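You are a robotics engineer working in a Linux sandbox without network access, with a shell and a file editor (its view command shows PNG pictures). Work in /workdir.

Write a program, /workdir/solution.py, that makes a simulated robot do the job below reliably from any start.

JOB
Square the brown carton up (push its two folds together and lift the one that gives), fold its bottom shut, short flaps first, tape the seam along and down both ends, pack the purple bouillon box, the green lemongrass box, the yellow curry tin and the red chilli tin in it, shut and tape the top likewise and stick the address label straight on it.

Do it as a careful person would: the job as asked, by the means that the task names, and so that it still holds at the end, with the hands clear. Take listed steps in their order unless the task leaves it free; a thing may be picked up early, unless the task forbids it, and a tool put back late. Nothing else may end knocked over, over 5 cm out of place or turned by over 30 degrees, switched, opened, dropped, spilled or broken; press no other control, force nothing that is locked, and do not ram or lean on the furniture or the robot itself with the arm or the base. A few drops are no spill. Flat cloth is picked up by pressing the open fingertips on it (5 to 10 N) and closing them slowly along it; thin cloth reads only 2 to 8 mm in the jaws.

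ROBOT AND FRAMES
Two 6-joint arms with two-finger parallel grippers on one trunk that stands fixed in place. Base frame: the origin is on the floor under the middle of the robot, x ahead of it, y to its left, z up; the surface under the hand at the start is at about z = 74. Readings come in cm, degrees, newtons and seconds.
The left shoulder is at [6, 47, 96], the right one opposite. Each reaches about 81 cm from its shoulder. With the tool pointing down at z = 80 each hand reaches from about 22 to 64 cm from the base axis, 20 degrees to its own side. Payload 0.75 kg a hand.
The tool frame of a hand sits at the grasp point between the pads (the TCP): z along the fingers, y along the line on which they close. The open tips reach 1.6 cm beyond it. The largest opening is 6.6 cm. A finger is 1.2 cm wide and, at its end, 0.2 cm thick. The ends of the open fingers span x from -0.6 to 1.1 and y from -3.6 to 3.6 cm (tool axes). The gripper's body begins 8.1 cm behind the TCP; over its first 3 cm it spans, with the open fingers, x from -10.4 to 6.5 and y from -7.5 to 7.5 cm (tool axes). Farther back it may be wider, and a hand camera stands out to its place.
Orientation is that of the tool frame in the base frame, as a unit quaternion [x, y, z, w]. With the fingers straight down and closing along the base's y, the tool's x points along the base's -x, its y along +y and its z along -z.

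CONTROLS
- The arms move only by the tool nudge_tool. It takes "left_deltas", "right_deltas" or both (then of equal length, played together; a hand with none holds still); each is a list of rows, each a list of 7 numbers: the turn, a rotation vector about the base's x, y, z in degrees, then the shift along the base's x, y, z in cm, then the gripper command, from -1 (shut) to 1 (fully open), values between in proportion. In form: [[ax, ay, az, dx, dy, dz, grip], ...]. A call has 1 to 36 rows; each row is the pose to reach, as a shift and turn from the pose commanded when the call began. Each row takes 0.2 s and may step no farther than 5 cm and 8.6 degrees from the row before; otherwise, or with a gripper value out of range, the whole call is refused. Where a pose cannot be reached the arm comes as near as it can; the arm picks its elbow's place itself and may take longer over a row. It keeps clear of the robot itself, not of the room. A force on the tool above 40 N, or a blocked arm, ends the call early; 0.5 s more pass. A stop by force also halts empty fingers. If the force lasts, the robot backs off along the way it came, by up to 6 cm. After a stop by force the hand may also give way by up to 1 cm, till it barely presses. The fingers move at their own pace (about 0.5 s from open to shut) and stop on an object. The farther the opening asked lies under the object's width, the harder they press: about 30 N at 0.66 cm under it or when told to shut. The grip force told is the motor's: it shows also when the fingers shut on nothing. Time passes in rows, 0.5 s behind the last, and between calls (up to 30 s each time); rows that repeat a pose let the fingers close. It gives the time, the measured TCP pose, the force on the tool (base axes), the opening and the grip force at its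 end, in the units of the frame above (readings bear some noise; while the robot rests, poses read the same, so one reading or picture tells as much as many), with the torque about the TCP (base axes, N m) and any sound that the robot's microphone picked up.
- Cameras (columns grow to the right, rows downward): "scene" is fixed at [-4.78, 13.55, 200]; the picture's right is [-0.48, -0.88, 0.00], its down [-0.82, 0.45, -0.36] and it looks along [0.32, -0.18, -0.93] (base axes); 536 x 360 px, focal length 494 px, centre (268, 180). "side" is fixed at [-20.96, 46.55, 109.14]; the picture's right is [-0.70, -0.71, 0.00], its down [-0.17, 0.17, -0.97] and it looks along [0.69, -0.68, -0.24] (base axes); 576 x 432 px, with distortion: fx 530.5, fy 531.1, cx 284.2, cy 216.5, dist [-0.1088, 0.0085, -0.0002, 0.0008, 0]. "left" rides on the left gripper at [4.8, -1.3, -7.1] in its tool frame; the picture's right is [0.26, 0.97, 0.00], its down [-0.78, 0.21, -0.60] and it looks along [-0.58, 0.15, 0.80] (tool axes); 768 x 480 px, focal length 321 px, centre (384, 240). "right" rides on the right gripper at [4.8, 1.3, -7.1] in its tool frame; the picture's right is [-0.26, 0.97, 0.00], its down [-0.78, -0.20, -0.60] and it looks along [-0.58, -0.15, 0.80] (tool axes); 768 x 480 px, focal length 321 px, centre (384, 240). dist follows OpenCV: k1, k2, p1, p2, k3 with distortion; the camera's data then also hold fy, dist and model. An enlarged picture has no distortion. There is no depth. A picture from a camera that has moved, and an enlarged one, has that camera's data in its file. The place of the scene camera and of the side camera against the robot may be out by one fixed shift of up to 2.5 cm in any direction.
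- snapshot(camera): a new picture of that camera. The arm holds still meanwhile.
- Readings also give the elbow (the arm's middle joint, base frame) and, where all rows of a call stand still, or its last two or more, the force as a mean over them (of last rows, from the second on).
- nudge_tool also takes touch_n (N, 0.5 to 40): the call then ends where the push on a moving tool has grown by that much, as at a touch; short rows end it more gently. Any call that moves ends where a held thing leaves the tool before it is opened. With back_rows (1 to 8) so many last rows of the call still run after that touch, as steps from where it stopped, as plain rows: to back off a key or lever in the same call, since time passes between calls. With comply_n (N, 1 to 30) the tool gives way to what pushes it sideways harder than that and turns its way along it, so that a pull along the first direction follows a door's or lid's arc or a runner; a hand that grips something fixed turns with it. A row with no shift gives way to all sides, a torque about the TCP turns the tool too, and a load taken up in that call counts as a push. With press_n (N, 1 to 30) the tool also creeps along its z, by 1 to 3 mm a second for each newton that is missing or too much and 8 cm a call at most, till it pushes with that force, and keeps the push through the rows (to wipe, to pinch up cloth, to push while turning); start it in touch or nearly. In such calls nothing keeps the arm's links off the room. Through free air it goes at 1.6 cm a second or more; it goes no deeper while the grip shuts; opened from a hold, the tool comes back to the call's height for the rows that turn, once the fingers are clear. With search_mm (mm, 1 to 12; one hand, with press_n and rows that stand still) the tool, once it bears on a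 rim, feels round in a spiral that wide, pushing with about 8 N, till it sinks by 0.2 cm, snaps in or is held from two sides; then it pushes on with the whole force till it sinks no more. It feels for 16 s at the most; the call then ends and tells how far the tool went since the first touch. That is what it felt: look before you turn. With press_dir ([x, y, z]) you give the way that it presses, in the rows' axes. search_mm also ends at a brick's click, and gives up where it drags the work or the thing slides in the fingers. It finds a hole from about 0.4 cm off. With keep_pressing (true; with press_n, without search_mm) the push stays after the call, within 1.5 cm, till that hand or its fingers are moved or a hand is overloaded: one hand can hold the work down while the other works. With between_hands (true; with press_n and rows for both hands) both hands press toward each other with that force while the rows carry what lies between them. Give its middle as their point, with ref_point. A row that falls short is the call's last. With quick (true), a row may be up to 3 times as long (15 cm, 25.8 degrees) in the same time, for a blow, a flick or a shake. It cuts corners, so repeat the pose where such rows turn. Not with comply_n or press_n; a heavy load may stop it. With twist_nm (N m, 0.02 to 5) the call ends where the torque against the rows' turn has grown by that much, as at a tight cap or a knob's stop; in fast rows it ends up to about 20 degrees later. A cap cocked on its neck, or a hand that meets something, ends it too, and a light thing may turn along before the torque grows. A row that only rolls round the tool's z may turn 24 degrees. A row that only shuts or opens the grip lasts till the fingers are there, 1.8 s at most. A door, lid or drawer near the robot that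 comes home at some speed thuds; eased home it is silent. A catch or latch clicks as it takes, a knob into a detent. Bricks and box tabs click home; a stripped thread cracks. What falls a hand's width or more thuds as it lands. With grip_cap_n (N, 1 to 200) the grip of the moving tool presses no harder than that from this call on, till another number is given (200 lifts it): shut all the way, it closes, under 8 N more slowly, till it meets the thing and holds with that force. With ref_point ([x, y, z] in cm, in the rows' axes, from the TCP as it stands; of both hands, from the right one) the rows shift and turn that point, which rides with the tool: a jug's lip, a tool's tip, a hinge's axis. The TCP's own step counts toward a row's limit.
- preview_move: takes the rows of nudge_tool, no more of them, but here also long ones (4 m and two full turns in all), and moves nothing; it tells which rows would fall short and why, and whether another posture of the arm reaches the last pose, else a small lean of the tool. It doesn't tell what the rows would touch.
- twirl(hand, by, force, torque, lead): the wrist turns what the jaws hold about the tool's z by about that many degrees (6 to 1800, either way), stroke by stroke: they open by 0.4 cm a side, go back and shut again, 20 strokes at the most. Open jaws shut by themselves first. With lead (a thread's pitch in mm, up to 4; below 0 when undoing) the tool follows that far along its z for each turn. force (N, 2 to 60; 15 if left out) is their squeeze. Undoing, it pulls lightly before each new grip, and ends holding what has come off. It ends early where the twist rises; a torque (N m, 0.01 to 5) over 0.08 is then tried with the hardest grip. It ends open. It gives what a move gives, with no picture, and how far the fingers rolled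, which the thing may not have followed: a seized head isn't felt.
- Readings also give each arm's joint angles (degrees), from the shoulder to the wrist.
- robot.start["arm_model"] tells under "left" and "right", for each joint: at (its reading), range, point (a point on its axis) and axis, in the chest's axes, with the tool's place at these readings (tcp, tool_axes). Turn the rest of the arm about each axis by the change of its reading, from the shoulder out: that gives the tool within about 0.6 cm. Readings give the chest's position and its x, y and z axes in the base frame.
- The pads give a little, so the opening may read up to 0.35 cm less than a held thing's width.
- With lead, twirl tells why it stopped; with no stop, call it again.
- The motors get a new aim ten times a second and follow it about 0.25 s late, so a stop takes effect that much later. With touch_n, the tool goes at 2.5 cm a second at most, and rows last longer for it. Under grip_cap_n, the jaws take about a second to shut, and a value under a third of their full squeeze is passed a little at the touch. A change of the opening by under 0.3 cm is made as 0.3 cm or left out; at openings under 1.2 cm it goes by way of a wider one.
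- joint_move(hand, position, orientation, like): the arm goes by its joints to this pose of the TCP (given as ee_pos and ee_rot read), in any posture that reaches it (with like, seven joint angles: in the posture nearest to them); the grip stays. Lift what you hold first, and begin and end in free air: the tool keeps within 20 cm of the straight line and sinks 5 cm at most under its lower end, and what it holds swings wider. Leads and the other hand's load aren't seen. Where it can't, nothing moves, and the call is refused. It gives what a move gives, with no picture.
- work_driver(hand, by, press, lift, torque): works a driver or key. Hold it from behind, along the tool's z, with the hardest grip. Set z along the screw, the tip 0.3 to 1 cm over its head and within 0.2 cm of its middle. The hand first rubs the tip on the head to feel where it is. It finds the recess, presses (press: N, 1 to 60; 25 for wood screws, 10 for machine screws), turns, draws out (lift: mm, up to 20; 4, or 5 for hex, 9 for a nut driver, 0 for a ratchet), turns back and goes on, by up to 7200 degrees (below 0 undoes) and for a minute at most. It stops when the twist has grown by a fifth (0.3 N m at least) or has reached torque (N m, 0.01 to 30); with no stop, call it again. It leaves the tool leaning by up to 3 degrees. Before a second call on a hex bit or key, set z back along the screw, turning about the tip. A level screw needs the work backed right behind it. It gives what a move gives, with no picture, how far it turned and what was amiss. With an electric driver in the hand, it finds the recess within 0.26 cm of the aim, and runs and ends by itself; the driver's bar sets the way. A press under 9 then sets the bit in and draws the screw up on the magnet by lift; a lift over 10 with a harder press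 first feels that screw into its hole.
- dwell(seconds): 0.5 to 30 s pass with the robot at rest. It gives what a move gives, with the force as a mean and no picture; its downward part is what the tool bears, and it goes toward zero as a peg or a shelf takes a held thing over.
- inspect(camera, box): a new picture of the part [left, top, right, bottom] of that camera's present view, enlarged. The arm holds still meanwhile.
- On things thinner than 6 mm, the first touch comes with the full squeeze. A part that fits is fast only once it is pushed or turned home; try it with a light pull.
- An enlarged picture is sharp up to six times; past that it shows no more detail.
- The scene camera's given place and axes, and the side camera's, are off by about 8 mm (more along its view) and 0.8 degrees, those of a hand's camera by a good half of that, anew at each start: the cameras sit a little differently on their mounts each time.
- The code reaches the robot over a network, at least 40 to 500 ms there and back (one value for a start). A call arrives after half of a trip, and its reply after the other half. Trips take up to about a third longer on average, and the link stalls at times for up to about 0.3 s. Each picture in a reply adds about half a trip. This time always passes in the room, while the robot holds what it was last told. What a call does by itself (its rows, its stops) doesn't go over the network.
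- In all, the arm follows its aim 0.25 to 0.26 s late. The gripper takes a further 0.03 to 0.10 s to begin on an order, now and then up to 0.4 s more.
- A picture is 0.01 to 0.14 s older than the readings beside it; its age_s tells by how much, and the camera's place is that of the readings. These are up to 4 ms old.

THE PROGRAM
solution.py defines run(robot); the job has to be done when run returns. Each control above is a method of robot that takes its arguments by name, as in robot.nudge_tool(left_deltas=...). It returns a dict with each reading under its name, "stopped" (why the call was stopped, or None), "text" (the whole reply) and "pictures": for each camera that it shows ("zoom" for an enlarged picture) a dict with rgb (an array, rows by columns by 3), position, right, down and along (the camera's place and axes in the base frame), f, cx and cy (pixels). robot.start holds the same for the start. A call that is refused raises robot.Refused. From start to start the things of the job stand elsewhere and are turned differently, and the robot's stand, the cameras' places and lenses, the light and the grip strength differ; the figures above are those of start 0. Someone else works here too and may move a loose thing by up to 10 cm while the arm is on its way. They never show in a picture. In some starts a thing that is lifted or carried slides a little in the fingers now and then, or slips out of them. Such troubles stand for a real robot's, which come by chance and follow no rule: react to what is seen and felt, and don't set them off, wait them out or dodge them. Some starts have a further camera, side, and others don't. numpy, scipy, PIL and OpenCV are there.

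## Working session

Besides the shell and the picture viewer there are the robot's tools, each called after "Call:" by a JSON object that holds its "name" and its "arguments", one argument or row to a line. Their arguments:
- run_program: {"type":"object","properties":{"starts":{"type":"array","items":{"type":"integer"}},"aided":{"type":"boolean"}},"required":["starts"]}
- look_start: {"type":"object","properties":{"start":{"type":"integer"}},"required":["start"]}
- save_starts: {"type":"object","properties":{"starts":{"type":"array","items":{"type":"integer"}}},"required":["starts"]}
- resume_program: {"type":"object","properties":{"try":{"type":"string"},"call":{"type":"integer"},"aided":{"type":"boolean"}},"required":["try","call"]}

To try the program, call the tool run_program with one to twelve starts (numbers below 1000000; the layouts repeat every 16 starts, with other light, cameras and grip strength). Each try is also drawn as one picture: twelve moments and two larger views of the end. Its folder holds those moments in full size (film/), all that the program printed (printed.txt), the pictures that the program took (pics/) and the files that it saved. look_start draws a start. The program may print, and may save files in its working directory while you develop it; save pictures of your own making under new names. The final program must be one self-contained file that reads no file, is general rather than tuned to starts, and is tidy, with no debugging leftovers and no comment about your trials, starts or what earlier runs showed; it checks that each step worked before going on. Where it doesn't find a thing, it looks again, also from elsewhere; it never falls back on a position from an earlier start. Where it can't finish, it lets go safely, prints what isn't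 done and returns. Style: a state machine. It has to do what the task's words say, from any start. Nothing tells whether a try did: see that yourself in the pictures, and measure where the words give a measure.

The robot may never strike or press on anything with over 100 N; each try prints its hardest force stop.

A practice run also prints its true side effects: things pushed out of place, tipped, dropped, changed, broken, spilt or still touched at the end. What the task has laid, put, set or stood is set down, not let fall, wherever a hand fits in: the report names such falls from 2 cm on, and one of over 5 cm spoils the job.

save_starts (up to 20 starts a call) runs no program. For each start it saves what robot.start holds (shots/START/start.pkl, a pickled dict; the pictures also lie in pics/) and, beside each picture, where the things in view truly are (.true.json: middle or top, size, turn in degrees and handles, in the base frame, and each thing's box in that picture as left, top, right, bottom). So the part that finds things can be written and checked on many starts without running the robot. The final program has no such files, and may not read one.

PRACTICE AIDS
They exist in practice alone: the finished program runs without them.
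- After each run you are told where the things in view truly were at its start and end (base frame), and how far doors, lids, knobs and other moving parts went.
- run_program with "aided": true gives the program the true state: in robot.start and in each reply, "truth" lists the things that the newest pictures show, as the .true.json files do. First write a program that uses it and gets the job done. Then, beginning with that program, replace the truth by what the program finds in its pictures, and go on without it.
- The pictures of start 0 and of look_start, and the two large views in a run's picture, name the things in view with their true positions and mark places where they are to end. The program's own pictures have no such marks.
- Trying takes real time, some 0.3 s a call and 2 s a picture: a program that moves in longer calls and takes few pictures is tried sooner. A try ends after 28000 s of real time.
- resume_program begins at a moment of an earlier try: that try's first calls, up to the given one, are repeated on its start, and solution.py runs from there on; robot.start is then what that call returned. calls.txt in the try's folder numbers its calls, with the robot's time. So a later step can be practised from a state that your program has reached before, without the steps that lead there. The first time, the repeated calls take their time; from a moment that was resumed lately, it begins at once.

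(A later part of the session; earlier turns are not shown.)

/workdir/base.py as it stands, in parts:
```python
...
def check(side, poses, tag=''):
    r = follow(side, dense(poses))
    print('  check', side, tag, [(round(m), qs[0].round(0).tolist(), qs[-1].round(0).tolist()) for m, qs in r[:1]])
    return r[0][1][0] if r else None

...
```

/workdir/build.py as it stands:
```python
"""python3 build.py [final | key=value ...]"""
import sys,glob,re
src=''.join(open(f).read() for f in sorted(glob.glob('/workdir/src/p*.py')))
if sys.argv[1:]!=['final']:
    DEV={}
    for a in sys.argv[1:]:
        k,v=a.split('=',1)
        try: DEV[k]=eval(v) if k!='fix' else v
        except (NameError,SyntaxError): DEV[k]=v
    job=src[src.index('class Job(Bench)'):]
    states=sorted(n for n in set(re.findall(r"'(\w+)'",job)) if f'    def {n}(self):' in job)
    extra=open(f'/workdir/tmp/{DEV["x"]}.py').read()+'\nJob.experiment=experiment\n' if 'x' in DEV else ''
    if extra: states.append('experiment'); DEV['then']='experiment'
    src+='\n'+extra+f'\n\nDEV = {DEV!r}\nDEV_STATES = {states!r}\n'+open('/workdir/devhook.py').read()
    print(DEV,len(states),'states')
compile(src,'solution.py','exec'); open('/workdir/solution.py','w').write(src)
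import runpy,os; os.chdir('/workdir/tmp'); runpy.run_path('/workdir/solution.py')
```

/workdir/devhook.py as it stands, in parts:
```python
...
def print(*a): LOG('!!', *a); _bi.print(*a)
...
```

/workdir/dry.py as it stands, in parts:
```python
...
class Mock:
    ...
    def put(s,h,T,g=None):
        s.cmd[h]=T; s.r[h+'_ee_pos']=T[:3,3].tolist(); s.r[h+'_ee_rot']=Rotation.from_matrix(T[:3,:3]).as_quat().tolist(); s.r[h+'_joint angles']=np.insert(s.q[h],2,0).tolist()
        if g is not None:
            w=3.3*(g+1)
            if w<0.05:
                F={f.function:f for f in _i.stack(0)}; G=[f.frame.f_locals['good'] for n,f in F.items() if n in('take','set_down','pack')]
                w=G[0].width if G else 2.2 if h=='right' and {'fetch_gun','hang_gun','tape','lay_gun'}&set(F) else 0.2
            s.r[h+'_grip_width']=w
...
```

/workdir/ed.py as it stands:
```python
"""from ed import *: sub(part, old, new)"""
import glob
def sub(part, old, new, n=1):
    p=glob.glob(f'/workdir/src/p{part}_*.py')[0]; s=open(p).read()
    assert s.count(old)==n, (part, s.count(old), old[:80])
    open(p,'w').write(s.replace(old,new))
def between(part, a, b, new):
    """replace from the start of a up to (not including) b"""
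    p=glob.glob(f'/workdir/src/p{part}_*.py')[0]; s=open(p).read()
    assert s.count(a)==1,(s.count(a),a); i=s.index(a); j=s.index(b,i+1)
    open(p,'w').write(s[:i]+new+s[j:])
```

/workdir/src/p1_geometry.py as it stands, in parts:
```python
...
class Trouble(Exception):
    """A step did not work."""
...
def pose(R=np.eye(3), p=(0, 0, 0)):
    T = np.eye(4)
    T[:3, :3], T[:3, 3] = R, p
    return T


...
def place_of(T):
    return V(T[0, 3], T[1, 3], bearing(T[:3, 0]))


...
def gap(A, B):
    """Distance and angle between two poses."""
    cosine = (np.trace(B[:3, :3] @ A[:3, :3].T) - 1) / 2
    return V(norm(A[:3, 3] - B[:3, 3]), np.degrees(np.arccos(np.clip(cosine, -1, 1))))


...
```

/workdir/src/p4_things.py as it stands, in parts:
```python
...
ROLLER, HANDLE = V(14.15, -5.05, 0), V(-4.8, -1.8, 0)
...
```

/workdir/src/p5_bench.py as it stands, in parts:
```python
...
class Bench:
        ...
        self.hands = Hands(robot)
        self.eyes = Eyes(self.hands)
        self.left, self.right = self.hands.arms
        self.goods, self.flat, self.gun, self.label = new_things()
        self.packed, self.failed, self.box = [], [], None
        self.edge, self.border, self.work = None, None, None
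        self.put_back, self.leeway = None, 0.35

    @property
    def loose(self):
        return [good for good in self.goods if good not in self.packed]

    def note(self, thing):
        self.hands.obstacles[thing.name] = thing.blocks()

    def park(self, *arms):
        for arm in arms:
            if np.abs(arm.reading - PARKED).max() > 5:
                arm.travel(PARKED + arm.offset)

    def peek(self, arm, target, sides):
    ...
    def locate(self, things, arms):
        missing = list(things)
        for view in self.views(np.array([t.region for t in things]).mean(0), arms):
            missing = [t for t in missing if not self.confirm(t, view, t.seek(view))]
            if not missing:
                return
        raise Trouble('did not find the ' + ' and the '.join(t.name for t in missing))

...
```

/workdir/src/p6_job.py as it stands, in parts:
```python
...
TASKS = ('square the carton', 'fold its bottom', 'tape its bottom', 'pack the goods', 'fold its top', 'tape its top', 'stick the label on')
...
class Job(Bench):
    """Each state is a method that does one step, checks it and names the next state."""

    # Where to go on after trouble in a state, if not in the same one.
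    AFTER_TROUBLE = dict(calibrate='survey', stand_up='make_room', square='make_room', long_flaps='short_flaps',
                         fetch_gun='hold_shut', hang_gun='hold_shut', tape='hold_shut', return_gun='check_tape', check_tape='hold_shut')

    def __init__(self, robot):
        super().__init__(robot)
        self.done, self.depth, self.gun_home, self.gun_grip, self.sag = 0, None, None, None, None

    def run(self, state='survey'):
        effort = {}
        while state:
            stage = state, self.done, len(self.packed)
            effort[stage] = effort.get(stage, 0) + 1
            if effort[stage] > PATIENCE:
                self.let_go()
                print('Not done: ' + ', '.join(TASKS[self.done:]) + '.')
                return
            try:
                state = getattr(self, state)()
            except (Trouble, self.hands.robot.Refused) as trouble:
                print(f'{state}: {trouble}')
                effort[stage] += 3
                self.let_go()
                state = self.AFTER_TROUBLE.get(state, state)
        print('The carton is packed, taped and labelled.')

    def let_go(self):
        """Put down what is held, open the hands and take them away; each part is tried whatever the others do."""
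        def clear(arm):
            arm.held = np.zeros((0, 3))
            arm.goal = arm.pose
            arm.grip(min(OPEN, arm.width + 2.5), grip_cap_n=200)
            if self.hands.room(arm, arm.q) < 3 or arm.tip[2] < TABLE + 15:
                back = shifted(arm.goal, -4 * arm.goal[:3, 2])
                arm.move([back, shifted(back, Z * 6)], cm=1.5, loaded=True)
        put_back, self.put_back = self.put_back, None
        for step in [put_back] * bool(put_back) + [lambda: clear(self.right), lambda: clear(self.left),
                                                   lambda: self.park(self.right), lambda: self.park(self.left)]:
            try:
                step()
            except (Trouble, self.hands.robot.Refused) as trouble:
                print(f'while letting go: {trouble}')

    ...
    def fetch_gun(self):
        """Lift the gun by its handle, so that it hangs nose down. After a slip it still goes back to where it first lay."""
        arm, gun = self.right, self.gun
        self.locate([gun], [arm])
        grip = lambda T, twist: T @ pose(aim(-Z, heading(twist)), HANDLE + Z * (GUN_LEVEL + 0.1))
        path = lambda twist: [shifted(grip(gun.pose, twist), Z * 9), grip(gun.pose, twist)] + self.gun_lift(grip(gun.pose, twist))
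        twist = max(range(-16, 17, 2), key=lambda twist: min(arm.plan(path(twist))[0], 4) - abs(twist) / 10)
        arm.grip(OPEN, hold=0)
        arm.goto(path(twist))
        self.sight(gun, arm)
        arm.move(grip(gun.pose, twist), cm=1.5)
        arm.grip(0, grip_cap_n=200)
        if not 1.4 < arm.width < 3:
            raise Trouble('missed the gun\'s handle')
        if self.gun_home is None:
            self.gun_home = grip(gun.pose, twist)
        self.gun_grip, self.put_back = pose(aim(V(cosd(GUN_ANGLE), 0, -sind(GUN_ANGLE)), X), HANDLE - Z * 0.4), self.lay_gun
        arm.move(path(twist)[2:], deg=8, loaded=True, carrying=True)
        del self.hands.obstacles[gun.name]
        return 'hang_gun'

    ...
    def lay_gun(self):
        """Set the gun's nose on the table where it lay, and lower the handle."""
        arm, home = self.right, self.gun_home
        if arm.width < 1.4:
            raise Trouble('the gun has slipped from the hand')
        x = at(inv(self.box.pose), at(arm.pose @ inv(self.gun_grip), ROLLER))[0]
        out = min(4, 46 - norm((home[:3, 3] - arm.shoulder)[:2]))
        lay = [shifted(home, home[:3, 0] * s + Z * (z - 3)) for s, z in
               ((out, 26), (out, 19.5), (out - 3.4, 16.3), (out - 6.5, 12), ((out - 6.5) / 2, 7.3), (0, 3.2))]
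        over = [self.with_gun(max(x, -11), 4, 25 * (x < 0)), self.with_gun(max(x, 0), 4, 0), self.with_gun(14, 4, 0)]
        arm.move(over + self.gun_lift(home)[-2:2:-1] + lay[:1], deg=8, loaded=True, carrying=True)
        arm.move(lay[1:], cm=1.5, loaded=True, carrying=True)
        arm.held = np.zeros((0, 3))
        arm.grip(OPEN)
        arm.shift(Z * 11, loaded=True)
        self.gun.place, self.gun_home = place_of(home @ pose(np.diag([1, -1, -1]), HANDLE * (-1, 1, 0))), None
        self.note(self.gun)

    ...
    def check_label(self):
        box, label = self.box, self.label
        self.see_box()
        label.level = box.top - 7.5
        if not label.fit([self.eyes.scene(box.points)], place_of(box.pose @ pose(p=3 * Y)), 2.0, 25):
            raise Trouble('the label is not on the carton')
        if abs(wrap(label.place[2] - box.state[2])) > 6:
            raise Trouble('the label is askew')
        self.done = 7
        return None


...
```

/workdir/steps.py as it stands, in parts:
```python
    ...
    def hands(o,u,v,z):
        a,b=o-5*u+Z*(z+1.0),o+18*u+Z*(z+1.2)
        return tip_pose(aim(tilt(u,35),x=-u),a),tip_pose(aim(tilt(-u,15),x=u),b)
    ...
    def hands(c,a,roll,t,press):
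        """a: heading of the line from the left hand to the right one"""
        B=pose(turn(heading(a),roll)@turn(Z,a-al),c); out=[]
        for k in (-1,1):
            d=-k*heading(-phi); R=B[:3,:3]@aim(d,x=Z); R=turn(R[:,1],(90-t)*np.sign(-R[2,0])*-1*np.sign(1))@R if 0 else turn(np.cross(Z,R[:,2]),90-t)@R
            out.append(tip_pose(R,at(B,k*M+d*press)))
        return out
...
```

```bash
cd /workdir && python3 - <<'EOF'
from ed import *
sub(6,'''        self.gun.place, self.gun_home = place_of(home @ pose(np.diag([1, -1, -1]), HANDLE * (-1, 1, 0))), None
''','''        self.gun.place = place_of(home @ pose(np.diag([1, -1, -1]), HANDLE * (-1, 1, 0)))
''')
sub(6,'''        self.park(self.right)
        self.locate([self.gun], [self.right])
        return 'check_tape'
''','''        home = self.gun.pose
        self.park(self.right)
        self.locate([self.gun], [self.right])
        if (gap(self.gun.pose, home) > (3.5, 15)).any():
            raise Trouble('the gun is not back in its place')
        self.gun_home = None
        return None if self.labelled else 'check_tape'
''')
sub(6,'''        del self.hands.obstacles[gun.name]
        return 'hang_gun\'''','''        del self.hands.obstacles[gun.name]
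        return 'return_gun' if self.labelled else 'hang_gun\'''')
sub(6,'''        self.done = 7
        return None''','''        self.done = len(TASKS)
        return None if self.gun_home is None else 'fetch_gun\'''')
sub(6,'''                print('Not done: ' + ', '.join(TASKS[self.done:]) + '.')''','''                print('Not done: ' + ', '.join(TASKS[self.done:] + ('put the gun back',) * (self.gun_home is not None)) + '.')''')
sub(6,'''                state = self.AFTER_TROUBLE.get(state, state)''','''                state = 'fetch_gun' if self.labelled else self.AFTER_TROUBLE.get(state, state)''')
sub(6,'''    def run(self, state='survey'):''','''    @property
    def labelled(self):
        return self.done == len(TASKS)

    def run(self, state='survey'):''')
sub(6,'''        arm, gun = self.right, self.gun
        self.locate([gun], [arm])''','''        arm, gun = self.right, self.gun
        if self.gun_home is not None:
            gun.yaws = range(-180, 180, 4)
        self.locate([gun], [arm])''')
EOF
grep -n "def gap" -A5 src/p1_geometry.py; export PYTHONPATH=.:$PYTHONPATH; OMP_NUM_THREADS=1 timeout 570 python3 dry.py | cut -c1-150 | sed 's/ [a-z]*[LR]\[[^]]*\]>\[[^]]*\]//g'
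```

```text
124:def gap(A, B):
125-    """Distance and angle between two poses."""
126-    cosine = (np.trace(B[:3, :3] @ A[:3, :3].T) - 1) / 2
127-    return V(norm(A[:3, 3] - B[:3, 3]), np.degrees(np.arccos(np.clip(cosine, -1, 1))))
128-
129-
0 cpu 25 calls 482 sim 1144 pics 209 drag[ 40 -17 -94]>[ 46 -17 -90] lemoL[31 15]>[29 1
1 cpu 22 calls 461 sim 1099 pics 199 drag[ 33 -18 -98]>[ 48 -11 -98] chilL[45 14]>[40 1
2 cpu 19 calls 446 sim 1073 pics 200 drag[ 42 -13 -96]>[ 48 -13 -96] chilL[46 20]>[41 1
3 cpu 28 calls 457 sim 1100 pics 201 drag[ 37  -7 -88]>[ 46  -7 -88] chilL[46  9]>[40  
4 cpu 24 calls 452 sim 1086 pics 200 drag[ 38  -7 -80]>[ 44  -7 -80] chilL[47 22]>[38 1
5 cpu 47 calls 500 sim 1173 pics 215 drag[ 37 -12 -80]>[ 45 -11 -80] lemoL[27  0]>[27
6 cpu 21 calls 443 sim 1064 pics 200 drag[  38   -5 -102]>[ 47  -6 -94] chilL[55  8]>[4
7 cpu 31 calls 466 sim 1118 pics 206 drag[  49  -18 -107]>[  49  -15 -107] currL[44  4]
8 cpu 21 calls 451 sim 1080 pics 191
9 cpu 51 calls 485 sim 1155 pics 206 chilL[37
10 cpu 26 calls 456 sim 1093 pics 199 drag[ 33 -17 -61]>[ 44 -15 -77] chilL[40  4]>[37 
11 cpu 21 calls 446 sim 1066 pics 200 drag[ 37 -10 -75]>[ 45  -9 -79] chilL[52 22]>[41 
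12 cpu 24 calls 456 sim 1102 pics 199 drag[  45  -17 -100]>[ 47 -15 -96] chilL[42 13]>[
13 cpu 58 calls 488 sim 1165 pics 216 drag[ 43 -24 -82]>[ 44 -18 -82] bouiL[47  4]>[38 
14 cpu 27 calls 474 sim 1132 pics 207 drag[  46  -15 -107]>[ 48 -15 -99] currL[50  6]>[
15 cpu 17 calls 438 sim 1054 pics 192 drag[  46   -9 -102]>[ 48 -10 -98]
   stand_up:220 right near keepout 8 [(0.0, 9), (0.1, 12), (0.2, 0)]
   stand_up:222 right near keepout 4 [(0.2, 8), (0.2, 9), (0.3, 0)]
   square:269 right margin q2 16 [(-9.7, 0), (-9.7, 1), (-9.7, 2)]
   square:270 right margin q2 16 [(-9.7, 0), (-9.7, 1), (-9.7, 2)]
   long_flaps:414 hands apart 16 [(1.2, 0), (1.2, 1), (1.2, 2)]
   long_flaps:417 hands apart 16 [(1.4, 0), (1.4, 1), (1.4, 2)]
   fetch_gun:461 right near keepout 7 [(-6.1, 13), (-2.8, 12), (-1.6, 14)]
   lay_gun:600 right near keepout 7 [(-5.9, 13), (-2.8, 12), (-1.6, 14)]
   lay_gun:601 right near keepout 7 [(-4.7, 13), (-1.7, 12), (-1.0, 14)]
   pack:744 shell purple 16 [(-0.0, 2), (-0.0, 4), (-0.0, 5)]
   pack:744 shell green  16 [(0.2, 0), (0.2, 1), (0.2, 2)]
   stick_label:802 hands apart 16 [(0.9, 0), (0.9, 1), (0.9, 2)]
   stick_label:803 hands apart 16 [(1.0, 0), (1.0, 1), (1.0, 2)]
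   stand_up:227 hands apart 6 [(1.2, 7), (1.2, 9), (1.4, 15)]
   lay_gun:597 right margin q5 4 [(2.8, 15), (2.9, 3), (2.9, 4)]
   lay_gun:598 right margin q5 4 [(2.8, 15), (2.9, 3), (2.9, 4)]
   stand_up:219 right near keepout 1 [(0.3, 9)]
   fetch_gun:462 right near keepout 3 [(-4.6, 13), (-1.0, 12), (0.2, 14)]
   fetch_gun:468 right near keepout 2 [(-3.5, 13), (-0.3, 12)]
   lay_gun:598 right near keepout 3 [(-4.4, 13), (-1.0, 12), (0.2, 14)]
```

```bash
cd /workdir
python3 build.py troubles=99 shots=1
```

```text
{'troubles': 99, 'shots': 1} 19 states
```

Call:
{"name": "run_program", "arguments": {
  "starts": [72,73,74,75,80,81,82,83,84,85,86,87],
  "aided": true
}}

```text
start 72: the program ran to its end; ended at 1001 s after 708 calls; force stops 0; side effects: none; picture: runs/129_start72/film.png
truly, at the start (base frame, cm): brown carton middle [43.1, -2.4, 74.2], turned -76.0 degrees; purple bouillon box middle [36.5, 14.4, 75.6], turned 177.0 degrees; brown carton inside top [38.8, -3.4, 81.8], turned -76.0 degrees; green lemongrass box middle [39.8, 23.9, 75.7], turned 159.0 degrees; yellow curry tin middle [52.4, 16.5, 75.9], turned -108.0 degrees; red chilli tin middle [52.5, 27.2, 75.8], turned 156.0 degrees; address label middle [62.8, 21.6, 81.5], turned -105.0 degrees; brown carton front bottom flap middle [34.5, -4.5, 74.2], turned to 0.0 degrees (shut 90.0, open 0.0); brown carton left bottom flap middle [34.1, -1.0, 74.8], turned to 0.0 degrees (shut 90.0, open 0.0); brown carton back bottom flap middle [38.0, -19.0, 75.1], turned to 0.0 degrees (shut 90.0, open 0.0); brown carton left wall middle [42.3, 1.0, 74.8], turned to 2.0 degrees (shut 90.0, open 0.0); brown carton back wall middle [46.6, -17.0, 75.1], turned to 178.0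 degrees (shut 90.0, open 0.0); brown carton left top flap middle [50.6, 3.0, 74.8], turned to 0.0 degrees (shut 90.0, open 0.0); brown carton front top flap middle [51.8, -0.3, 74.2], turned to 0.0 degrees (shut 90.0, open 0.0); brown carton back top flap middle [55.3, -14.9, 75.1], turned to 0.0 degrees (shut 90.0, open 0.0); blue toothpick holder middle [36.2, 43.5, 76.9], turned -90.0 degrees
truly, at the end (base frame, cm): brown carton middle [48.2, -8.3, 79.2], turned -44.0 degrees; purple bouillon box middle [46.1, -11.1, 76.3], turned -41.0 degrees; brown carton inside top [42.9, -13.8, 74.8], turned -44.0 degrees; green lemongrass box middle [41.1, -17.0, 76.4], turned 136.0 degrees; yellow curry tin middle [47.1, -11.1, 79.8], turned -43.0 degrees; red chilli tin middle [41.0, -16.5, 79.9], turned 47.0 degrees; address label middle [45.7, -12.3, 84.5], turned -134.0 degrees; green dip pot middle [36.2, 67.2, 75.8], turned -90.0 degrees; wooden leg middle [46.1, -70.0, 78.0], turned -90.0 degrees; wooden leg middle [46.1, -64.4, 78.0], turned -90.0 degrees; snuffer lid middle [37.1, -70.4, 75.1], turned -90.0 degrees; yellow dip pot middle [36.2, 58.5, 75.8], turned -90.0 degrees; thumb nut middle [39.1, -62.5, 74.6], turned -90.0 degrees; brass flame cover middle [38.1, -78.8, 74.9], turned -90.0 degrees; wooden leg middle [46.1, -58.8, 78.0], turned -90.0 degrees; broth cup lid middle [43.4, 63.0, 75.4], turned -90.0 degrees
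truly, parts that move: brown carton front bottom flap turns from 90 (shut) to 0 (open) degrees: 0 at the start, -0.9 to 90.4 on the way, 90 at the end; brown carton left bottom flap turns from 90 (shut) to 0 (open) degrees: 0 at the start, 0 to 154.4 on the way, 89.7 at the end; brown carton back bottom flap turns from 90 (shut) to 0 (open) degrees: 0 at the start, -26.6 to 90.5 on the way, 90 at the end; brown carton left wall turns from 90 (shut) to 0 (open) degrees: 2 at the start, 2 to 135 on the way, 87.5 at the end; brown carton back wall turns from 90 (shut) to 0 (open) degrees: 178 at the start, 45 to 178 on the way, 92.5 at the end; brown carton left top flap turns from 90 (shut) to 0 (open) degrees: 0 at the start, 0 to 156.5 on the way, 93.9 at the end; brown carton front top flap turns from 90 (shut) to 0 (open) degrees: 0 at the start, -52.8 to 90.4 on the way, 90.4 at the end; brown carton back top flap turns from 90 (shut) to 0 (open) degrees: 0 at the start, -53.5 to 90.4 on the way, 90.3 at the end
pack: stopped in row 4 (right hand): the held thing left the tool; the commanded pose is now the measured one
while letting go: lost the yellow curry tin
The carton is packed, taped and labelled.

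start 73: the program ran to its end; ended at 1083 s after 756 calls; force stops 0; side effects: none; picture: runs/129_start73/film.png
truly, at the start (base frame, cm): purple bouillon box middle [27.0, -9.3, 75.6], turned -124.0 degrees; brown carton inside top [43.9, -11.6, 81.8], turned -102.0 degrees; green lemongrass box middle [29.4, 8.9, 75.7], turned 153.0 degrees; yellow curry tin middle [44.8, 7.2, 75.9], turned -115.0 degrees; red chilli tin middle [36.9, 17.5, 75.8], turned 82.0 degrees; address label middle [56.7, 9.0, 81.5], turned -103.0 degrees; blue toothpick holder middle [26.2, 28.5, 76.9], turned -90.0 degrees; black pepper shaker middle [33.4, 31.5, 76.8], turned -90.0 degrees; brown carton back bottom flap middle [36.5, -25.3, 75.1], turned to 0.0 degrees (shut 90.0, open 0.0); brown carton front bottom flap middle [39.6, -10.6, 74.2], turned to 0.0 degrees (shut 90.0, open 0.0); brown carton left bottom flap middle [40.7, -7.3, 74.8], turned to 0.0 degrees (shut 90.0, open 0.0); brown carton right bottom flap middle [36.1, -28.8, 74.4], turned to -0.0 degrees (shut 90.0, open 0.0); small sherry glass middle [26.2, 35.5, 76.8], turned -90.0 degrees; brown carton back wall middle [45.2, -27.2, 75.1], turned to 178.0 degrees (shut 90.0, open 0.0); brown carton left wall middle [49.0, -9.1, 74.8], turned to 2.0 degrees (shut 90.0, open 0.0); white salt shaker middle [33.4, 39.0, 76.8], turned -90.0 degrees
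truly, at the end (base frame, cm): brown carton middle [47.1, -9.4, 79.2], turned -47.0 degrees; purple bouillon box middle [44.7, -13.0, 76.3], turned 128.0 degrees; brown carton inside top [41.5, -14.7, 74.8], turned -47.0 degrees; green lemongrass box middle [39.3, -17.7, 76.4], turned 133.0 degrees; yellow curry tin middle [44.8, -11.2, 79.8], turned -41.0 degrees; red chilli tin middle [38.9, -16.7, 79.9], turned 157.0 degrees; address label middle [43.7, -12.9, 84.6], turned -138.0 degrees; wooden leg middle [36.1, -68.2, 78.0], turned -90.0 degrees; wooden leg middle [36.1, -73.8, 78.0], turned -90.0 degrees; wooden leg middle [36.1, -79.4, 78.0], turned -90.0 degrees; thumb nut middle [29.1, -66.3, 74.6], turned -90.0 degrees; thumb nut middle [29.1, -71.9, 74.6], turned -90.0 degrees; wooden leg middle [36.1, -85.0, 78.0], turned -90.0 degrees; thumb nut middle [29.1, -77.5, 74.6], turned -90.0 degrees; green dip pot middle [26.2, 52.2, 75.8], turned -90.0 degrees; snuffer lid middle [27.1, -85.4, 75.1], turned -90.0 degrees
truly, parts that move: brown carton back bottom flap turns from 90 (shut) to 0 (open) degrees: 0 at the start, -27.2 to 90.5 on the way, 90 at the end; brown carton front bottom flap turns from 90 (shut) to 0 (open) degrees: 0 at the start, -1.7 to 90.4 on the way, 90 at the end; brown carton left bottom flap turns from 90 (shut) to 0 (open) degrees: 0 at the start, 0 to 149.8 on the way, 89.7 at the end; brown carton right bottom flap turns from 90 (shut) to 0 (open) degrees: -0 at the start, -0.3 to 156.8 on the way, 89.7 at the end; brown carton back wall turns from 90 (shut) to 0 (open) degrees: 178 at the start, 45 to 178 on the way, 92.5 at the end; brown carton left wall turns from 90 (shut) to 0 (open) degrees: 2 at the start, 2 to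 135 on the way, 87.5 at the end; brown carton right wall turns from 90 (shut) to 0 (open) degrees: 2 at the start, 2 to 135 on the way, 87.5 at the end; brown carton back top flap turns from 90 (shut) to 0 (open) degrees: 0 at the start, -53.1 to 90.5 on the way, 90.3 at the end
The carton is packed, taped and labelled.

start 74: the program ran to its end; ended at 1005 s after 716 calls; force stops 0; side effects: none; picture: runs/129_start74/film.png
truly, at the start (base frame, cm): purple bouillon box middle [28.0, 6.3, 75.6], turned -37.0 degrees; brown carton inside top [28.8, -19.2, 81.8], turned -61.0 degrees; green lemongrass box middle [30.4, 16.5, 75.7], turned 3.0 degrees; yellow curry tin middle [50.6, 1.6, 75.9], turned 10.0 degrees; red chilli tin middle [39.7, 4.4, 75.8], turned 39.0 degrees; address label middle [57.0, 13.5, 81.5], turned -88.0 degrees; brown carton back top flap middle [47.7, -25.9, 75.1], turned to 0.0 degrees (shut 90.0, open 0.0); brown carton back wall middle [39.9, -30.2, 75.1], turned to 178.0 degrees (shut 90.0, open 0.0); brown carton right top flap middle [49.0, -29.2, 74.4], turned to -0.0 degrees (shut 90.0, open 0.0); brown carton back bottom flap middle [32.1, -34.4, 75.1], turned to 0.0 degrees (shut 90.0, open 0.0); brown carton right bottom flap middle [34.1, -37.3, 74.4], turned to -0.0 degrees (shut 90.0, open 0.0); brown carton front top flap middle [40.5, -12.8, 74.2], turned to 0.0 degrees (shut 90.0, open 0.0); leaflet middle [69.8, -27.6, 87.3], turned -89.0 degrees; brown carton left top flap middle [38.5, -9.9, 74.8], turned to 0.0 degrees (shut 90.0, open 0.0); brown carton left wall middle [31.0, -13.9, 74.8], turned to 2.0 degrees (shut 90.0, open 0.0); red tape gun middle [39.1, -51.2, 76.9], turned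 9.0 degrees
truly, at the end (base frame, cm): brown carton middle [48.1, -6.9, 79.2], turned -46.0 degrees; purple bouillon box middle [46.3, -8.9, 76.3], turned -46.0 degrees; brown carton inside top [42.6, -12.3, 74.8], turned -46.0 degrees; green lemongrass box middle [40.5, -14.8, 76.4], turned 135.0 degrees; yellow curry tin middle [45.0, -10.7, 79.8], turned -130.0 degrees; red chilli tin middle [39.9, -15.9, 79.9], turned 177.0 degrees; address label middle [45.3, -10.9, 84.5], turned -136.0 degrees; wooden leg middle [36.1, -68.2, 78.0], turned -90.0 degrees; wooden leg middle [36.1, -79.4, 78.0], turned -90.0 degrees; wooden leg middle [36.1, -85.0, 78.0], turned -90.0 degrees; red tape gun middle [38.3, -51.3, 76.9], turned 9.0 degrees; green dip pot middle [26.2, 52.2, 75.8], turned -90.0 degrees; steel drip dish middle [49.6, -68.5, 75.0], turned -90.0 degrees; snuffer lid middle [27.1, -85.4, 75.1], turned -90.0 degrees; broth cup lid middle [33.4, 48.0, 75.4], turned -90.0 degrees; thumb nut middle [35.6, -90.7, 74.6], turned -90.0 degrees
truly, parts that move: brown carton back top flap turns from 90 (shut) to 0 (open) degrees: 0 at the start, -53.6 to 90.4 on the way, 90.3 at the end; brown carton back wall turns from 90 (shut) to 0 (open) degrees: 178 at the start, 45 to 178 on the way, 92.5 at the end; brown carton right top flap turns from 90 (shut) to 0 (open) degrees: -0 at the start, -0.5 to 158.9 on the way, 93.4 at the end; brown carton back bottom flap turns from 90 (shut) to 0 (open) degrees: 0 at the start, -28 to 90.5 on the way, 90 at the end; brown carton right bottom flap turns from 90 (shut) to 0 (open) degrees: -0 at the start, -0.8 to 157.6 on the way, 89.7 at the end; brown carton front top flap turns from 90 (shut) to 0 (open) degrees: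 0 at the start, -53.7 to 90.4 on the way, 90.4 at the end; brown carton left top flap turns from 90 (shut) to 0 (open) degrees: 0 at the start, 0 to 154.3 on the way, 90.9 at the end; brown carton left wall turns from 90 (shut) to 0 (open) degrees: 2 at the start, 2 to 135 on the way, 87.5 at the end
The carton is packed, taped and labelled.

start 75: the program ran to its end; ended at 957 s after 713 calls; force stops 0; side effects: none; picture: runs/129_start75/film.png
truly, at the start (base frame, cm): brown carton middle [36.9, -10.5, 74.2], turned -75.0 degrees; purple bouillon box middle [36.1, 9.2, 75.6], turned -2.0 degrees; brown carton inside top [32.6, -11.6, 81.8], turned -75.0 degrees; green lemongrass box middle [32.8, 19.5, 75.7], turned -74.0 degrees; yellow curry tin middle [52.4, 10.1, 75.9], turned -25.0 degrees; red chilli tin middle [51.6, 21.8, 75.8], turned 17.0 degrees; address label middle [63.4, 15.3, 81.5], turned -101.0 degrees; blue toothpick holder middle [31.2, 33.5, 76.9], turned -90.0 degrees; brown carton left bottom flap middle [27.8, -9.2, 74.8], turned to 0.0 degrees (shut 90.0, open 0.0); black pepper shaker middle [38.4, 36.5, 76.8], turned -90.0 degrees; brown carton left wall middle [36.0, -7.1, 74.8], turned to 2.0 degrees (shut 90.0, open 0.0); brown carton front bottom flap middle [28.3, -12.7, 74.2], turned to 0.0 degrees (shut 90.0, open 0.0); small sherry glass middle [31.2, 40.5, 76.8], turned -90.0 degrees; brown carton left top flap middle [44.2, -4.9, 74.8], turned to 0.0 degrees (shut 90.0, open 0.0); white salt shaker middle [38.4, 44.0, 76.8], turned -90.0 degrees; brown carton front top flap middle [45.5, -8.2, 74.2], turned to 0.0 degrees (shut 90.0, open 0.0)
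truly, at the end (base frame, cm): brown carton middle [47.7, -7.5, 79.2], turned -45.0 degrees; purple bouillon box middle [44.6, -10.6, 76.3], turned 136.0 degrees; brown carton inside top [42.3, -12.9, 74.8], turned -45.0 degrees; green lemongrass box middle [40.4, -15.7, 76.4], turned 134.0 degrees; yellow curry tin middle [45.7, -9.8, 79.8], turned 45.0 degrees; red chilli tin middle [40.3, -15.7, 79.9], turned 92.0 degrees; address label middle [45.3, -10.8, 84.5], turned -135.0 degrees; wooden leg middle [41.1, -68.8, 78.0], turned -90.0 degrees; wooden leg middle [41.1, -74.4, 78.0], turned -90.0 degrees; wooden leg middle [41.1, -63.2, 78.0], turned -90.0 degrees; wooden leg middle [41.1, -80.0, 78.0], turned -90.0 degrees; thumb nut middle [34.1, -66.9, 74.6], turned -90.0 degrees; thumb nut middle [34.1, -72.5, 74.6], turned -90.0 degrees; thumb nut middle [34.1, -61.3, 74.6], turned -90.0 degrees; green dip pot middle [31.2, 57.2, 75.8], turned -90.0 degrees; broth cup lid middle [38.4, 53.0, 75.4], turned -90.0 degrees
truly, parts that move: brown carton left bottom flap turns from 90 (shut) to 0 (open) degrees: 0 at the start, 0 to 152.7 on the way, 89.7 at the end; brown carton left wall turns from 90 (shut) to 0 (open) degrees: 2 at the start, 2 to 135 on the way, 87.5 at the end; brown carton front bottom flap turns from 90 (shut) to 0 (open) degrees: 0 at the start, 0 to 90.4 on the way, 90 at the end; brown carton left top flap turns from 90 (shut) to 0 (open) degrees: 0 at the start, 0 to 148.8 on the way, 90 at the end; brown carton front top flap turns from 90 (shut) to 0 (open) degrees: 0 at the start, -50.3 to 90.4 on the way, 90.3 at the end; brown carton back bottom flap turns from 90 (shut) to 0 (open) degrees: 0 at the start, -26.9 to 90.4 on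 the way, 90 at the end; brown carton back wall turns from 90 (shut) to 0 (open) degrees: 178 at the start, 45 to 178 on the way, 92.5 at the end; brown carton right bottom flap turns from 90 (shut) to 0 (open) degrees: -0 at the start, -0.1 to 155.4 on the way, 89.7 at the end
pack: the purple bouillon box is not where it was
The carton is packed, taped and labelled.

start 80: the program ran to its end; ended at 1291 s after 903 calls; force stops 0; side effects: none; picture: runs/129_start80/film.png
truly, at the start (base frame, cm): brown carton middle [40.5, -16.9, 74.2], turned -94.0 degrees; purple bouillon box middle [26.2, 4.3, 75.6], turned 63.0 degrees; brown carton inside top [36.1, -16.6, 81.8], turned -94.0 degrees; green lemongrass box middle [30.8, 15.3, 75.7], turned -166.0 degrees; yellow curry tin middle [44.7, 1.9, 75.9], turned -104.0 degrees; red chilli tin middle [35.7, 1.9, 75.8], turned -130.0 degrees; address label middle [54.2, 8.5, 81.5], turned -88.0 degrees; brown carton back wall middle [39.4, -31.9, 75.1], turned to 178.0 degrees (shut 90.0, open 0.0); brown carton left wall middle [40.8, -13.4, 74.8], turned to 2.0 degrees (shut 90.0, open 0.0); brown carton back bottom flap middle [30.5, -31.2, 75.1], turned to 0.0 degrees (shut 90.0, open 0.0); brown carton front bottom flap middle [31.7, -16.2, 74.2], turned to 0.0 degrees (shut 90.0, open 0.0); brown carton left bottom flap middle [32.4, -12.8, 74.8], turned to 0.0 degrees (shut 90.0, open 0.0); brown carton back top flap middle [48.2, -32.6, 75.1], turned to 0.0 degrees (shut 90.0, open 0.0); brown carton right wall middle [39.1, -35.4, 74.4], turned to 2.0 degrees (shut 90.0, open 0.0); brown carton front top flap middle [49.4, -17.6, 74.2], turned to 0.0 degrees (shut 90.0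, open 0.0); brown carton left top flap middle [49.3, -14.1, 74.8], turned to 0.0 degrees (shut 90.0, open 0.0)
truly, at the end (base frame, cm): brown carton middle [46.8, -9.4, 79.2], turned -45.0 degrees; purple bouillon box middle [44.6, -12.3, 76.3], turned 141.0 degrees; brown carton inside top [41.3, -14.8, 74.8], turned -45.0 degrees; green lemongrass box middle [39.3, -17.5, 76.4], turned -45.0 degrees; yellow curry tin middle [45.2, -11.7, 79.8], turned -32.0 degrees; red chilli tin middle [39.9, -17.7, 79.9], turned 178.0 degrees; address label middle [44.3, -13.2, 84.5], turned -135.0 degrees; wooden leg middle [36.1, -68.2, 78.0], turned -90.0 degrees; wooden leg middle [36.1, -73.8, 78.0], turned -90.0 degrees; wooden leg middle [36.1, -79.4, 78.0], turned -90.0 degrees; thumb nut middle [29.1, -66.3, 74.6], turned -90.0 degrees; thumb nut middle [29.1, -71.9, 74.6], turned -90.0 degrees; wooden leg middle [36.1, -85.0, 78.0], turned -90.0 degrees; green dip pot middle [26.2, 52.2, 75.8], turned -90.0 degrees; steel drip dish middle [49.6, -68.5, 75.0], turned -90.0 degrees; broth cup lid middle [33.4, 48.0, 75.4], turned -90.0 degrees
truly, parts that move: brown carton back wall turns from 90 (shut) to 0 (open) degrees: 178 at the start, 45 to 178 on the way, 92.5 at the end; brown carton left wall turns from 90 (shut) to 0 (open) degrees: 2 at the start, 2 to 135 on the way, 87.5 at the end; brown carton back bottom flap turns from 90 (shut) to 0 (open) degrees: 0 at the start, -26.4 to 90.5 on the way, 90 at the end; brown carton front bottom flap turns from 90 (shut) to 0 (open) degrees: 0 at the start, -1.4 to 90.3 on the way, 90 at the end; brown carton left bottom flap turns from 90 (shut) to 0 (open) degrees: 0 at the start, 0 to 151 on the way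, 89.7 at the end; brown carton back top flap turns from 90 (shut) to 0 (open) degrees: 0 at the start, -53.1 to 90.5 on the way, 90.4 at the end; brown carton right wall turns from 90 (shut) to 0 (open) degrees: 2 at the start, 2 to 135 on the way, 87.5 at the end; brown carton front top flap turns from 90 (shut) to 0 (open) degrees: 0 at the start, -53.6 to 90.4 on the way, 90.4 at the end
short_flaps: a short flap does not stay down
tape: the tape does not stick to the wall
pack: the hand has met something over the red chilli tin
pack: the hand has met something over the red chilli tin
The carton is packed, taped and labelled.

start 81: the program ran to its end; ended at 1176 s after 763 calls; force stops 0; side effects: none; picture: runs/129_start81/film.png
truly, at the start (base frame, cm): brown carton middle [32.5, -17.5, 74.2], turned -98.0 degrees; purple bouillon box middle [30.4, 2.6, 75.6], turned 13.0 degrees; brown carton inside top [28.1, -16.9, 81.8], turned -98.0 degrees; green lemongrass box middle [33.7, 12.2, 75.7], turned -3.0 degrees; yellow curry tin middle [43.0, 2.7, 75.9], turned -91.0 degrees; red chilli tin middle [45.0, 14.2, 75.8], turned 139.0 degrees; address label middle [57.8, 9.5, 81.5], turned -85.0 degrees; brown carton back top flap middle [39.3, -33.5, 75.1], turned to 0.0 degrees (shut 90.0, open 0.0); brown carton back wall middle [30.5, -32.3, 75.1], turned to 178.0 degrees (shut 90.0, open 0.0); brown carton front top flap middle [41.3, -18.7, 74.2], turned to 0.0 degrees (shut 90.0, open 0.0); red tape gun middle [47.5, -54.4, 76.9], turned -6.0 degrees; brown carton left top flap middle [41.4, -15.1, 74.8], turned to 0.0 degrees (shut 90.0, open 0.0); leaflet middle [72.1, -23.3, 87.3], turned -95.0 degrees; brown carton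 back bottom flap middle [21.7, -31.1, 75.1], turned to 0.0 degrees (shut 90.0, open 0.0); brown carton left wall middle [33.0, -14.0, 74.8], turned to 2.0 degrees (shut 90.0, open 0.0); brown carton left bottom flap middle [24.6, -12.8, 74.8], turned to 0.0 degrees (shut 90.0, open 0.0)
truly, at the end (base frame, cm): brown carton middle [48.1, -7.5, 79.2], turned -45.0 degrees; purple bouillon box middle [45.7, -10.6, 76.3], turned -46.0 degrees; brown carton inside top [42.7, -12.9, 74.8], turned -45.0 degrees; green lemongrass box middle [40.7, -16.0, 76.4], turned -43.0 degrees; yellow curry tin middle [46.1, -9.8, 79.8], turned 46.0 degrees; red chilli tin middle [40.5, -15.4, 79.9], turned -145.0 degrees; address label middle [45.4, -10.9, 84.5], turned -137.0 degrees; wooden leg middle [36.1, -68.2, 78.0], turned -90.0 degrees; wooden leg middle [36.1, -73.8, 78.0], turned -90.0 degrees; wooden leg middle [36.1, -79.4, 78.0], turned -90.0 degrees; thumb nut middle [29.1, -66.3, 74.6], turned -90.0 degrees; thumb nut middle [29.1, -71.9, 74.6], turned -90.0 degrees; wooden leg middle [36.1, -85.0, 78.0], turned -90.0 degrees; thumb nut middle [29.1, -77.5, 74.6], turned -90.0 degrees; green dip pot middle [26.2, 52.2, 75.8], turned -90.0 degrees; steel drip dish middle [49.6, -68.5, 75.0], turned -90.0 degrees
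truly, parts that move: brown carton back top flap turns from 90 (shut) to 0 (open) degrees: 0 at the start, -53.4 to 90.4 on the way, 90.4 at the end; brown carton back wall turns from 90 (shut) to 0 (open) degrees: 178 at the start, 45 to 178 on the way, 92.5 at the end; brown carton front top flap turns from 90 (shut) to 0 (open) degrees: 0 at the start, -53.6 to 90.5 on the way, 90.4 at the end; brown carton left top flap turns from 90 (shut) to 0 (open) degrees: 0 at the start, 0 to 155.4 on the way, 95 at the end; brown carton back bottom flap turns from 90 (shut) to 0 (open) degrees: 0 at the start, -27.1 to 90.5 on the way, 90 at the end; brown carton left wall turns from 90 (shut) to 0 (open) degrees: 2 at the start, 2 to 135 on the way, 87.5 at the end; brown carton left bottom flap turns from 90 (shut) to 0 (open) degrees: 0 at the start, 0 to 153.6 on the way, 89.7 at the end; brown carton front bottom flap turns from 90 (shut) to 0 (open) degrees: 0 at the start, -1.5 to 90.4 on the way, 90 at the end
pack: the green lemongrass box is not where it was
The carton is packed, taped and labelled.

start 82: the program ran to its end; ended at 1037 s after 728 calls; force stops 0; side effects: none; picture: runs/129_start82/film.png
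truly, at the start (base frame, cm): brown carton middle [41.9, -12.8, 74.2], turned -96.0 degrees; purple bouillon box middle [27.1, 11.5, 75.6], turned -2.0 degrees; brown carton inside top [37.4, -12.4, 81.8], turned -96.0 degrees; green lemongrass box middle [29.8, 23.0, 75.7], turned 155.0 degrees; yellow curry tin middle [44.5, 10.6, 75.9], turned -79.0 degrees; red chilli tin middle [46.4, 19.6, 75.8], turned -160.0 degrees; address label middle [55.1, 8.5, 81.5], turned -84.0 degrees; brown carton left bottom flap middle [33.8, -8.4, 74.8], turned to 0.0 degrees (shut 90.0, open 0.0); brown carton front bottom flap middle [33.1, -11.9, 74.2], turned to 0.0 degrees (shut 90.0, open 0.0); brown carton left wall middle [42.3, -9.4, 74.8], turned to 2.0 degrees (shut 90.0, open 0.0); brown carton back bottom flap middle [31.4, -26.8, 75.1], turned to 0.0 degrees (shut 90.0, open 0.0); brown carton back wall middle [40.2, -27.7, 75.1], turned to 178.0 degrees (shut 90.0, open 0.0); brown carton left top flap middle [50.7, -10.3, 74.8], turned to 0.0 degrees (shut 90.0, open 0.0); brown carton front top flap middle [50.7, -13.8, 74.2], turned to 0.0 degrees (shut 90.0, open 0.0); brown carton back top flap middle [49.0, -28.7, 75.1], turned to 0.0 degrees (shut 90.0, open 0.0); blue toothpick holder middle [26.2, 33.5, 76.9], turned -90.0 degrees
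truly, at the end (base frame, cm): brown carton middle [45.8, -8.0, 79.2], turned -41.0 degrees; purple bouillon box middle [43.9, -11.2, 76.3], turned 133.0 degrees; brown carton inside top [40.7, -13.7, 74.8], turned -41.0 degrees; green lemongrass box middle [38.8, -17.0, 76.4], turned 137.0 degrees; yellow curry tin middle [43.5, -11.2, 79.8], turned -2.0 degrees; red chilli tin middle [38.8, -16.6, 79.9], turned 97.0 degrees; address label middle [44.1, -12.6, 84.5], turned -131.0 degrees; wooden leg middle [36.1, -68.8, 78.0], turned -90.0 degrees; wooden leg middle [36.1, -74.4, 78.0], turned -90.0 degrees; wooden leg middle [36.1, -63.2, 78.0], turned -90.0 degrees; wooden leg middle [36.1, -80.0, 78.0], turned -90.0 degrees; thumb nut middle [29.1, -66.9, 74.6], turned -90.0 degrees; thumb nut middle [29.1, -72.5, 74.6], turned -90.0 degrees; thumb nut middle [29.1, -61.3, 74.6], turned -90.0 degrees; snuffer lid middle [27.1, -80.4, 75.1], turned -90.0 degrees; broth cup lid middle [33.4, 53.0, 75.4], turned -90.0 degrees
truly, parts that move: brown carton left bottom flap turns from 90 (shut) to 0 (open) degrees: 0 at the start, 0 to 154.3 on the way, 89.7 at the end; brown carton front bottom flap turns from 90 (shut) to 0 (open) degrees: 0 at the start, -1.5 to 90.4 on the way, 90 at the end; brown carton left wall turns from 90 (shut) to 0 (open) degrees: 2 at the start, 2 to 135 on the way, 87.5 at the end; brown carton back bottom flap turns from 90 (shut) to 0 (open) degrees: 0 at the start, -26.7 to 90.4 on the way, 90 at the end; brown carton back wall turns from 90 (shut) to 0 (open) degrees: 178 at the start, 45 to 178 on the way, 92.5 at the end; brown carton left top flap turns from 90 (shut) to 0 (open) degrees: 0 at the start, 0 to 152.3 on the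 way, 91.1 at the end; brown carton front top flap turns from 90 (shut) to 0 (open) degrees: 0 at the start, -52.7 to 90.4 on the way, 90.3 at the end; brown carton back top flap turns from 90 (shut) to 0 (open) degrees: 0 at the start, -54 to 90.4 on the way, 90.4 at the end
pack: the purple bouillon box is not where it was
The carton is packed, taped and labelled.

start 83: the program ran to its end; ended at 996 s after 715 calls; force stops 0; side effects: none; picture: runs/129_start83/film.png
truly, at the start (base frame, cm): brown carton middle [37.2, -6.6, 74.2], turned -88.0 degrees; purple bouillon box middle [46.4, 21.8, 75.6], turned 165.0 degrees; brown carton inside top [32.7, -6.7, 81.8], turned -88.0 degrees; green lemongrass box middle [31.7, 21.8, 75.7], turned -159.0 degrees; yellow curry tin middle [35.4, 10.9, 75.9], turned 41.0 degrees; red chilli tin middle [56.0, -1.8, 75.8], turned 156.0 degrees; address label middle [58.0, 18.8, 81.5], turned -80.0 degrees; brown carton left wall middle [37.1, -3.0, 74.8], turned to 2.0 degrees (shut 90.0, open 0.0); brown carton left bottom flap middle [28.6, -3.3, 74.8], turned to 0.0 degrees (shut 90.0, open 0.0); brown carton front bottom flap middle [28.3, -6.8, 74.2], turned to 0.0 degrees (shut 90.0, open 0.0); brown carton back wall middle [37.7, -21.5, 75.1], turned to 178.0 degrees (shut 90.0, open 0.0); brown carton back bottom flap middle [28.8, -21.8, 75.1], turned to 0.0 degrees (shut 90.0, open 0.0); brown carton left top flap middle [45.6, -2.8, 74.8], turned to 0.0 degrees (shut 90.0, open 0.0); brown carton front top flap middle [46.1, -6.3, 74.2], turned to 0.0 degrees (shut 90.0, open 0.0); brown carton back top flap middle [46.6, -21.2, 75.1], turned to 0.0 degrees (shut 90.0, open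 0.0); blue toothpick holder middle [26.2, 38.5, 76.9], turned -90.0 degrees
truly, at the end (base frame, cm): brown carton middle [48.0, -7.9, 79.2], turned -45.0 degrees; purple bouillon box middle [45.7, -10.9, 76.3], turned 131.0 degrees; brown carton inside top [42.6, -13.4, 74.8], turned -45.0 degrees; green lemongrass box middle [40.6, -16.3, 76.4], turned 135.0 degrees; yellow curry tin middle [45.1, -10.1, 79.8], turned 97.0 degrees; red chilli tin middle [40.2, -16.3, 79.9], turned -87.0 degrees; address label middle [44.4, -11.3, 84.5], turned -134.0 degrees; wooden leg middle [36.1, -69.4, 78.0], turned -90.0 degrees; wooden leg middle [36.1, -63.8, 78.0], turned -90.0 degrees; wooden leg middle [36.1, -75.0, 78.0], turned -90.0 degrees; wooden leg middle [36.1, -58.2, 78.0], turned -90.0 degrees; green dip pot middle [26.2, 62.2, 75.8], turned -90.0 degrees; thumb nut middle [29.1, -67.5, 74.6], turned -90.0 degrees; thumb nut middle [29.1, -61.9, 74.6], turned -90.0 degrees; snuffer lid middle [27.1, -75.4, 75.1], turned -90.0 degrees; broth cup lid middle [33.4, 58.0, 75.4], turned -90.0 degrees
truly, parts that move: brown carton left wall turns from 90 (shut) to 0 (open) degrees: 2 at the start, 2 to 135 on the way, 87.5 at the end; brown carton left bottom flap turns from 90 (shut) to 0 (open) degrees: 0 at the start, 0 to 153.9 on the way, 89.7 at the end; brown carton front bottom flap turns from 90 (shut) to 0 (open) degrees: 0 at the start, -1.9 to 90.3 on the way, 90 at the end; brown carton back wall turns from 90 (shut) to 0 (open) degrees: 178 at the start, 45 to 178 on the way, 92.5 at the end; brown carton back bottom flap turns from 90 (shut) to 0 (open) degrees: 0 at the start, -32.2 to 90.4 on the way, 90 at the end; brown carton left top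 flap turns from 90 (shut) to 0 (open) degrees: 0 at the start, 0 to 152.7 on the way, 90.6 at the end; brown carton front top flap turns from 90 (shut) to 0 (open) degrees: 0 at the start, -52.1 to 90.4 on the way, 90.4 at the end; brown carton back top flap turns from 90 (shut) to 0 (open) degrees: 0 at the start, -53.6 to 90.4 on the way, 90.3 at the end
The carton is packed, taped and labelled.

start 84: the program ran to its end; ended at 1109 s after 837 calls; force stops 0; side effects: none; picture: runs/129_start84/film.png
truly, at the start (base frame, cm): brown carton middle [38.2, -7.2, 74.2], turned -80.0 degrees; purple bouillon box middle [37.1, 15.9, 75.6], turned -93.0 degrees; brown carton inside top [33.8, -8.0, 81.8], turned -80.0 degrees; green lemongrass box middle [35.2, 26.6, 75.7], turned -9.0 degrees; yellow curry tin middle [47.3, 11.6, 75.9], turned 154.0 degrees; red chilli tin middle [47.1, 21.9, 75.8], turned 43.0 degrees; address label middle [57.5, 16.6, 81.5], turned -80.0 degrees; brown carton left bottom flap middle [29.2, -5.3, 74.8], turned to 0.0 degrees (shut 90.0, open 0.0); brown carton front bottom flap middle [29.4, -8.8, 74.2], turned to 0.0 degrees (shut 90.0, open 0.0); brown carton left wall middle [37.5, -3.8, 74.8], turned to 2.0 degrees (shut 90.0, open 0.0); brown carton back bottom flap middle [32.1, -23.6, 75.1], turned to 0.0 degrees (shut 90.0, open 0.0); brown carton left top flap middle [45.9, -2.3, 74.8], turned to 0.0 degrees (shut 90.0, open 0.0); brown carton back wall middle [40.8, -22.0, 75.1], turned to 178.0 degrees (shut 90.0, open 0.0); brown carton front top flap middle [46.9, -5.7, 74.2], turned to 0.0 degrees (shut 90.0, open 0.0); brown carton back top flap middle [49.6, -20.4, 75.1], turned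 to 0.0 degrees (shut 90.0, open 0.0); blue toothpick holder middle [31.2, 38.5, 76.9], turned -90.0 degrees
truly, at the end (base frame, cm): brown carton middle [47.5, -8.4, 79.2], turned -43.0 degrees; purple bouillon box middle [44.7, -11.4, 76.3], turned -41.0 degrees; brown carton inside top [42.3, -14.0, 74.8], turned -43.0 degrees; green lemongrass box middle [40.0, -16.4, 76.4], turned 134.0 degrees; yellow curry tin middle [45.9, -10.7, 79.8], turned 66.0 degrees; red chilli tin middle [40.1, -16.6, 79.9], turned 120.0 degrees; address label middle [44.8, -12.0, 84.5], turned -134.0 degrees; wooden leg middle [41.1, -69.4, 78.0], turned -90.0 degrees; wooden leg middle [41.1, -63.8, 78.0], turned -90.0 degrees; wooden leg middle [41.1, -75.0, 78.0], turned -90.0 degrees; green dip pot middle [31.2, 62.2, 75.8], turned -90.0 degrees; wooden leg middle [41.1, -58.2, 78.0], turned -90.0 degrees; thumb nut middle [34.1, -67.5, 74.6], turned -90.0 degrees; snuffer lid middle [32.1, -75.4, 75.1], turned -90.0 degrees; thumb nut middle [34.1, -61.9, 74.6], turned -90.0 degrees; broth cup lid middle [38.4, 58.0, 75.4], turned -90.0 degrees
truly, parts that move: brown carton left bottom flap turns from 90 (shut) to 0 (open) degrees: 0 at the start, 0 to 157.4 on the way, 89.7 at the end; brown carton front bottom flap turns from 90 (shut) to 0 (open) degrees: 0 at the start, -1.2 to 90.4 on the way, 90 at the end; brown carton left wall turns from 90 (shut) to 0 (open) degrees: 2 at the start, 2 to 135 on the way, 87.5 at the end; brown carton back bottom flap turns from 90 (shut) to 0 (open) degrees: 0 at the start, -27.6 to 90.4 on the way, 90 at the end; brown carton left top flap turns from 90 (shut) to 0 (open) degrees: 0 at the start, 0 to 157.5 on the way, 90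 at the end; brown carton back wall turns from 90 (shut) to 0 (open) degrees: 178 at the start, 45 to 178 on the way, 92.5 at the end; brown carton front top flap turns from 90 (shut) to 0 (open) degrees: 0 at the start, -53.2 to 90.4 on the way, 90.3 at the end; brown carton back top flap turns from 90 (shut) to 0 (open) degrees: 0 at the start, -53.5 to 90.4 on the way, 90.3 at the end
tape: the tape does not stick to the wall
pack: stopped (left hand): the held thing left the tool; the commanded pose is now the measured one
while letting go: lost the purple bouillon box
pack: stopped in row 4 (right hand): the held thing left the tool; the commanded pose is now the measured one
while letting go: lost the purple bouillon box
The carton is packed, taped and labelled.

start 85: the program ran to its end; ended at 1136 s after 812 calls; force stops 0; side effects: none; picture: runs/129_start85/film.png
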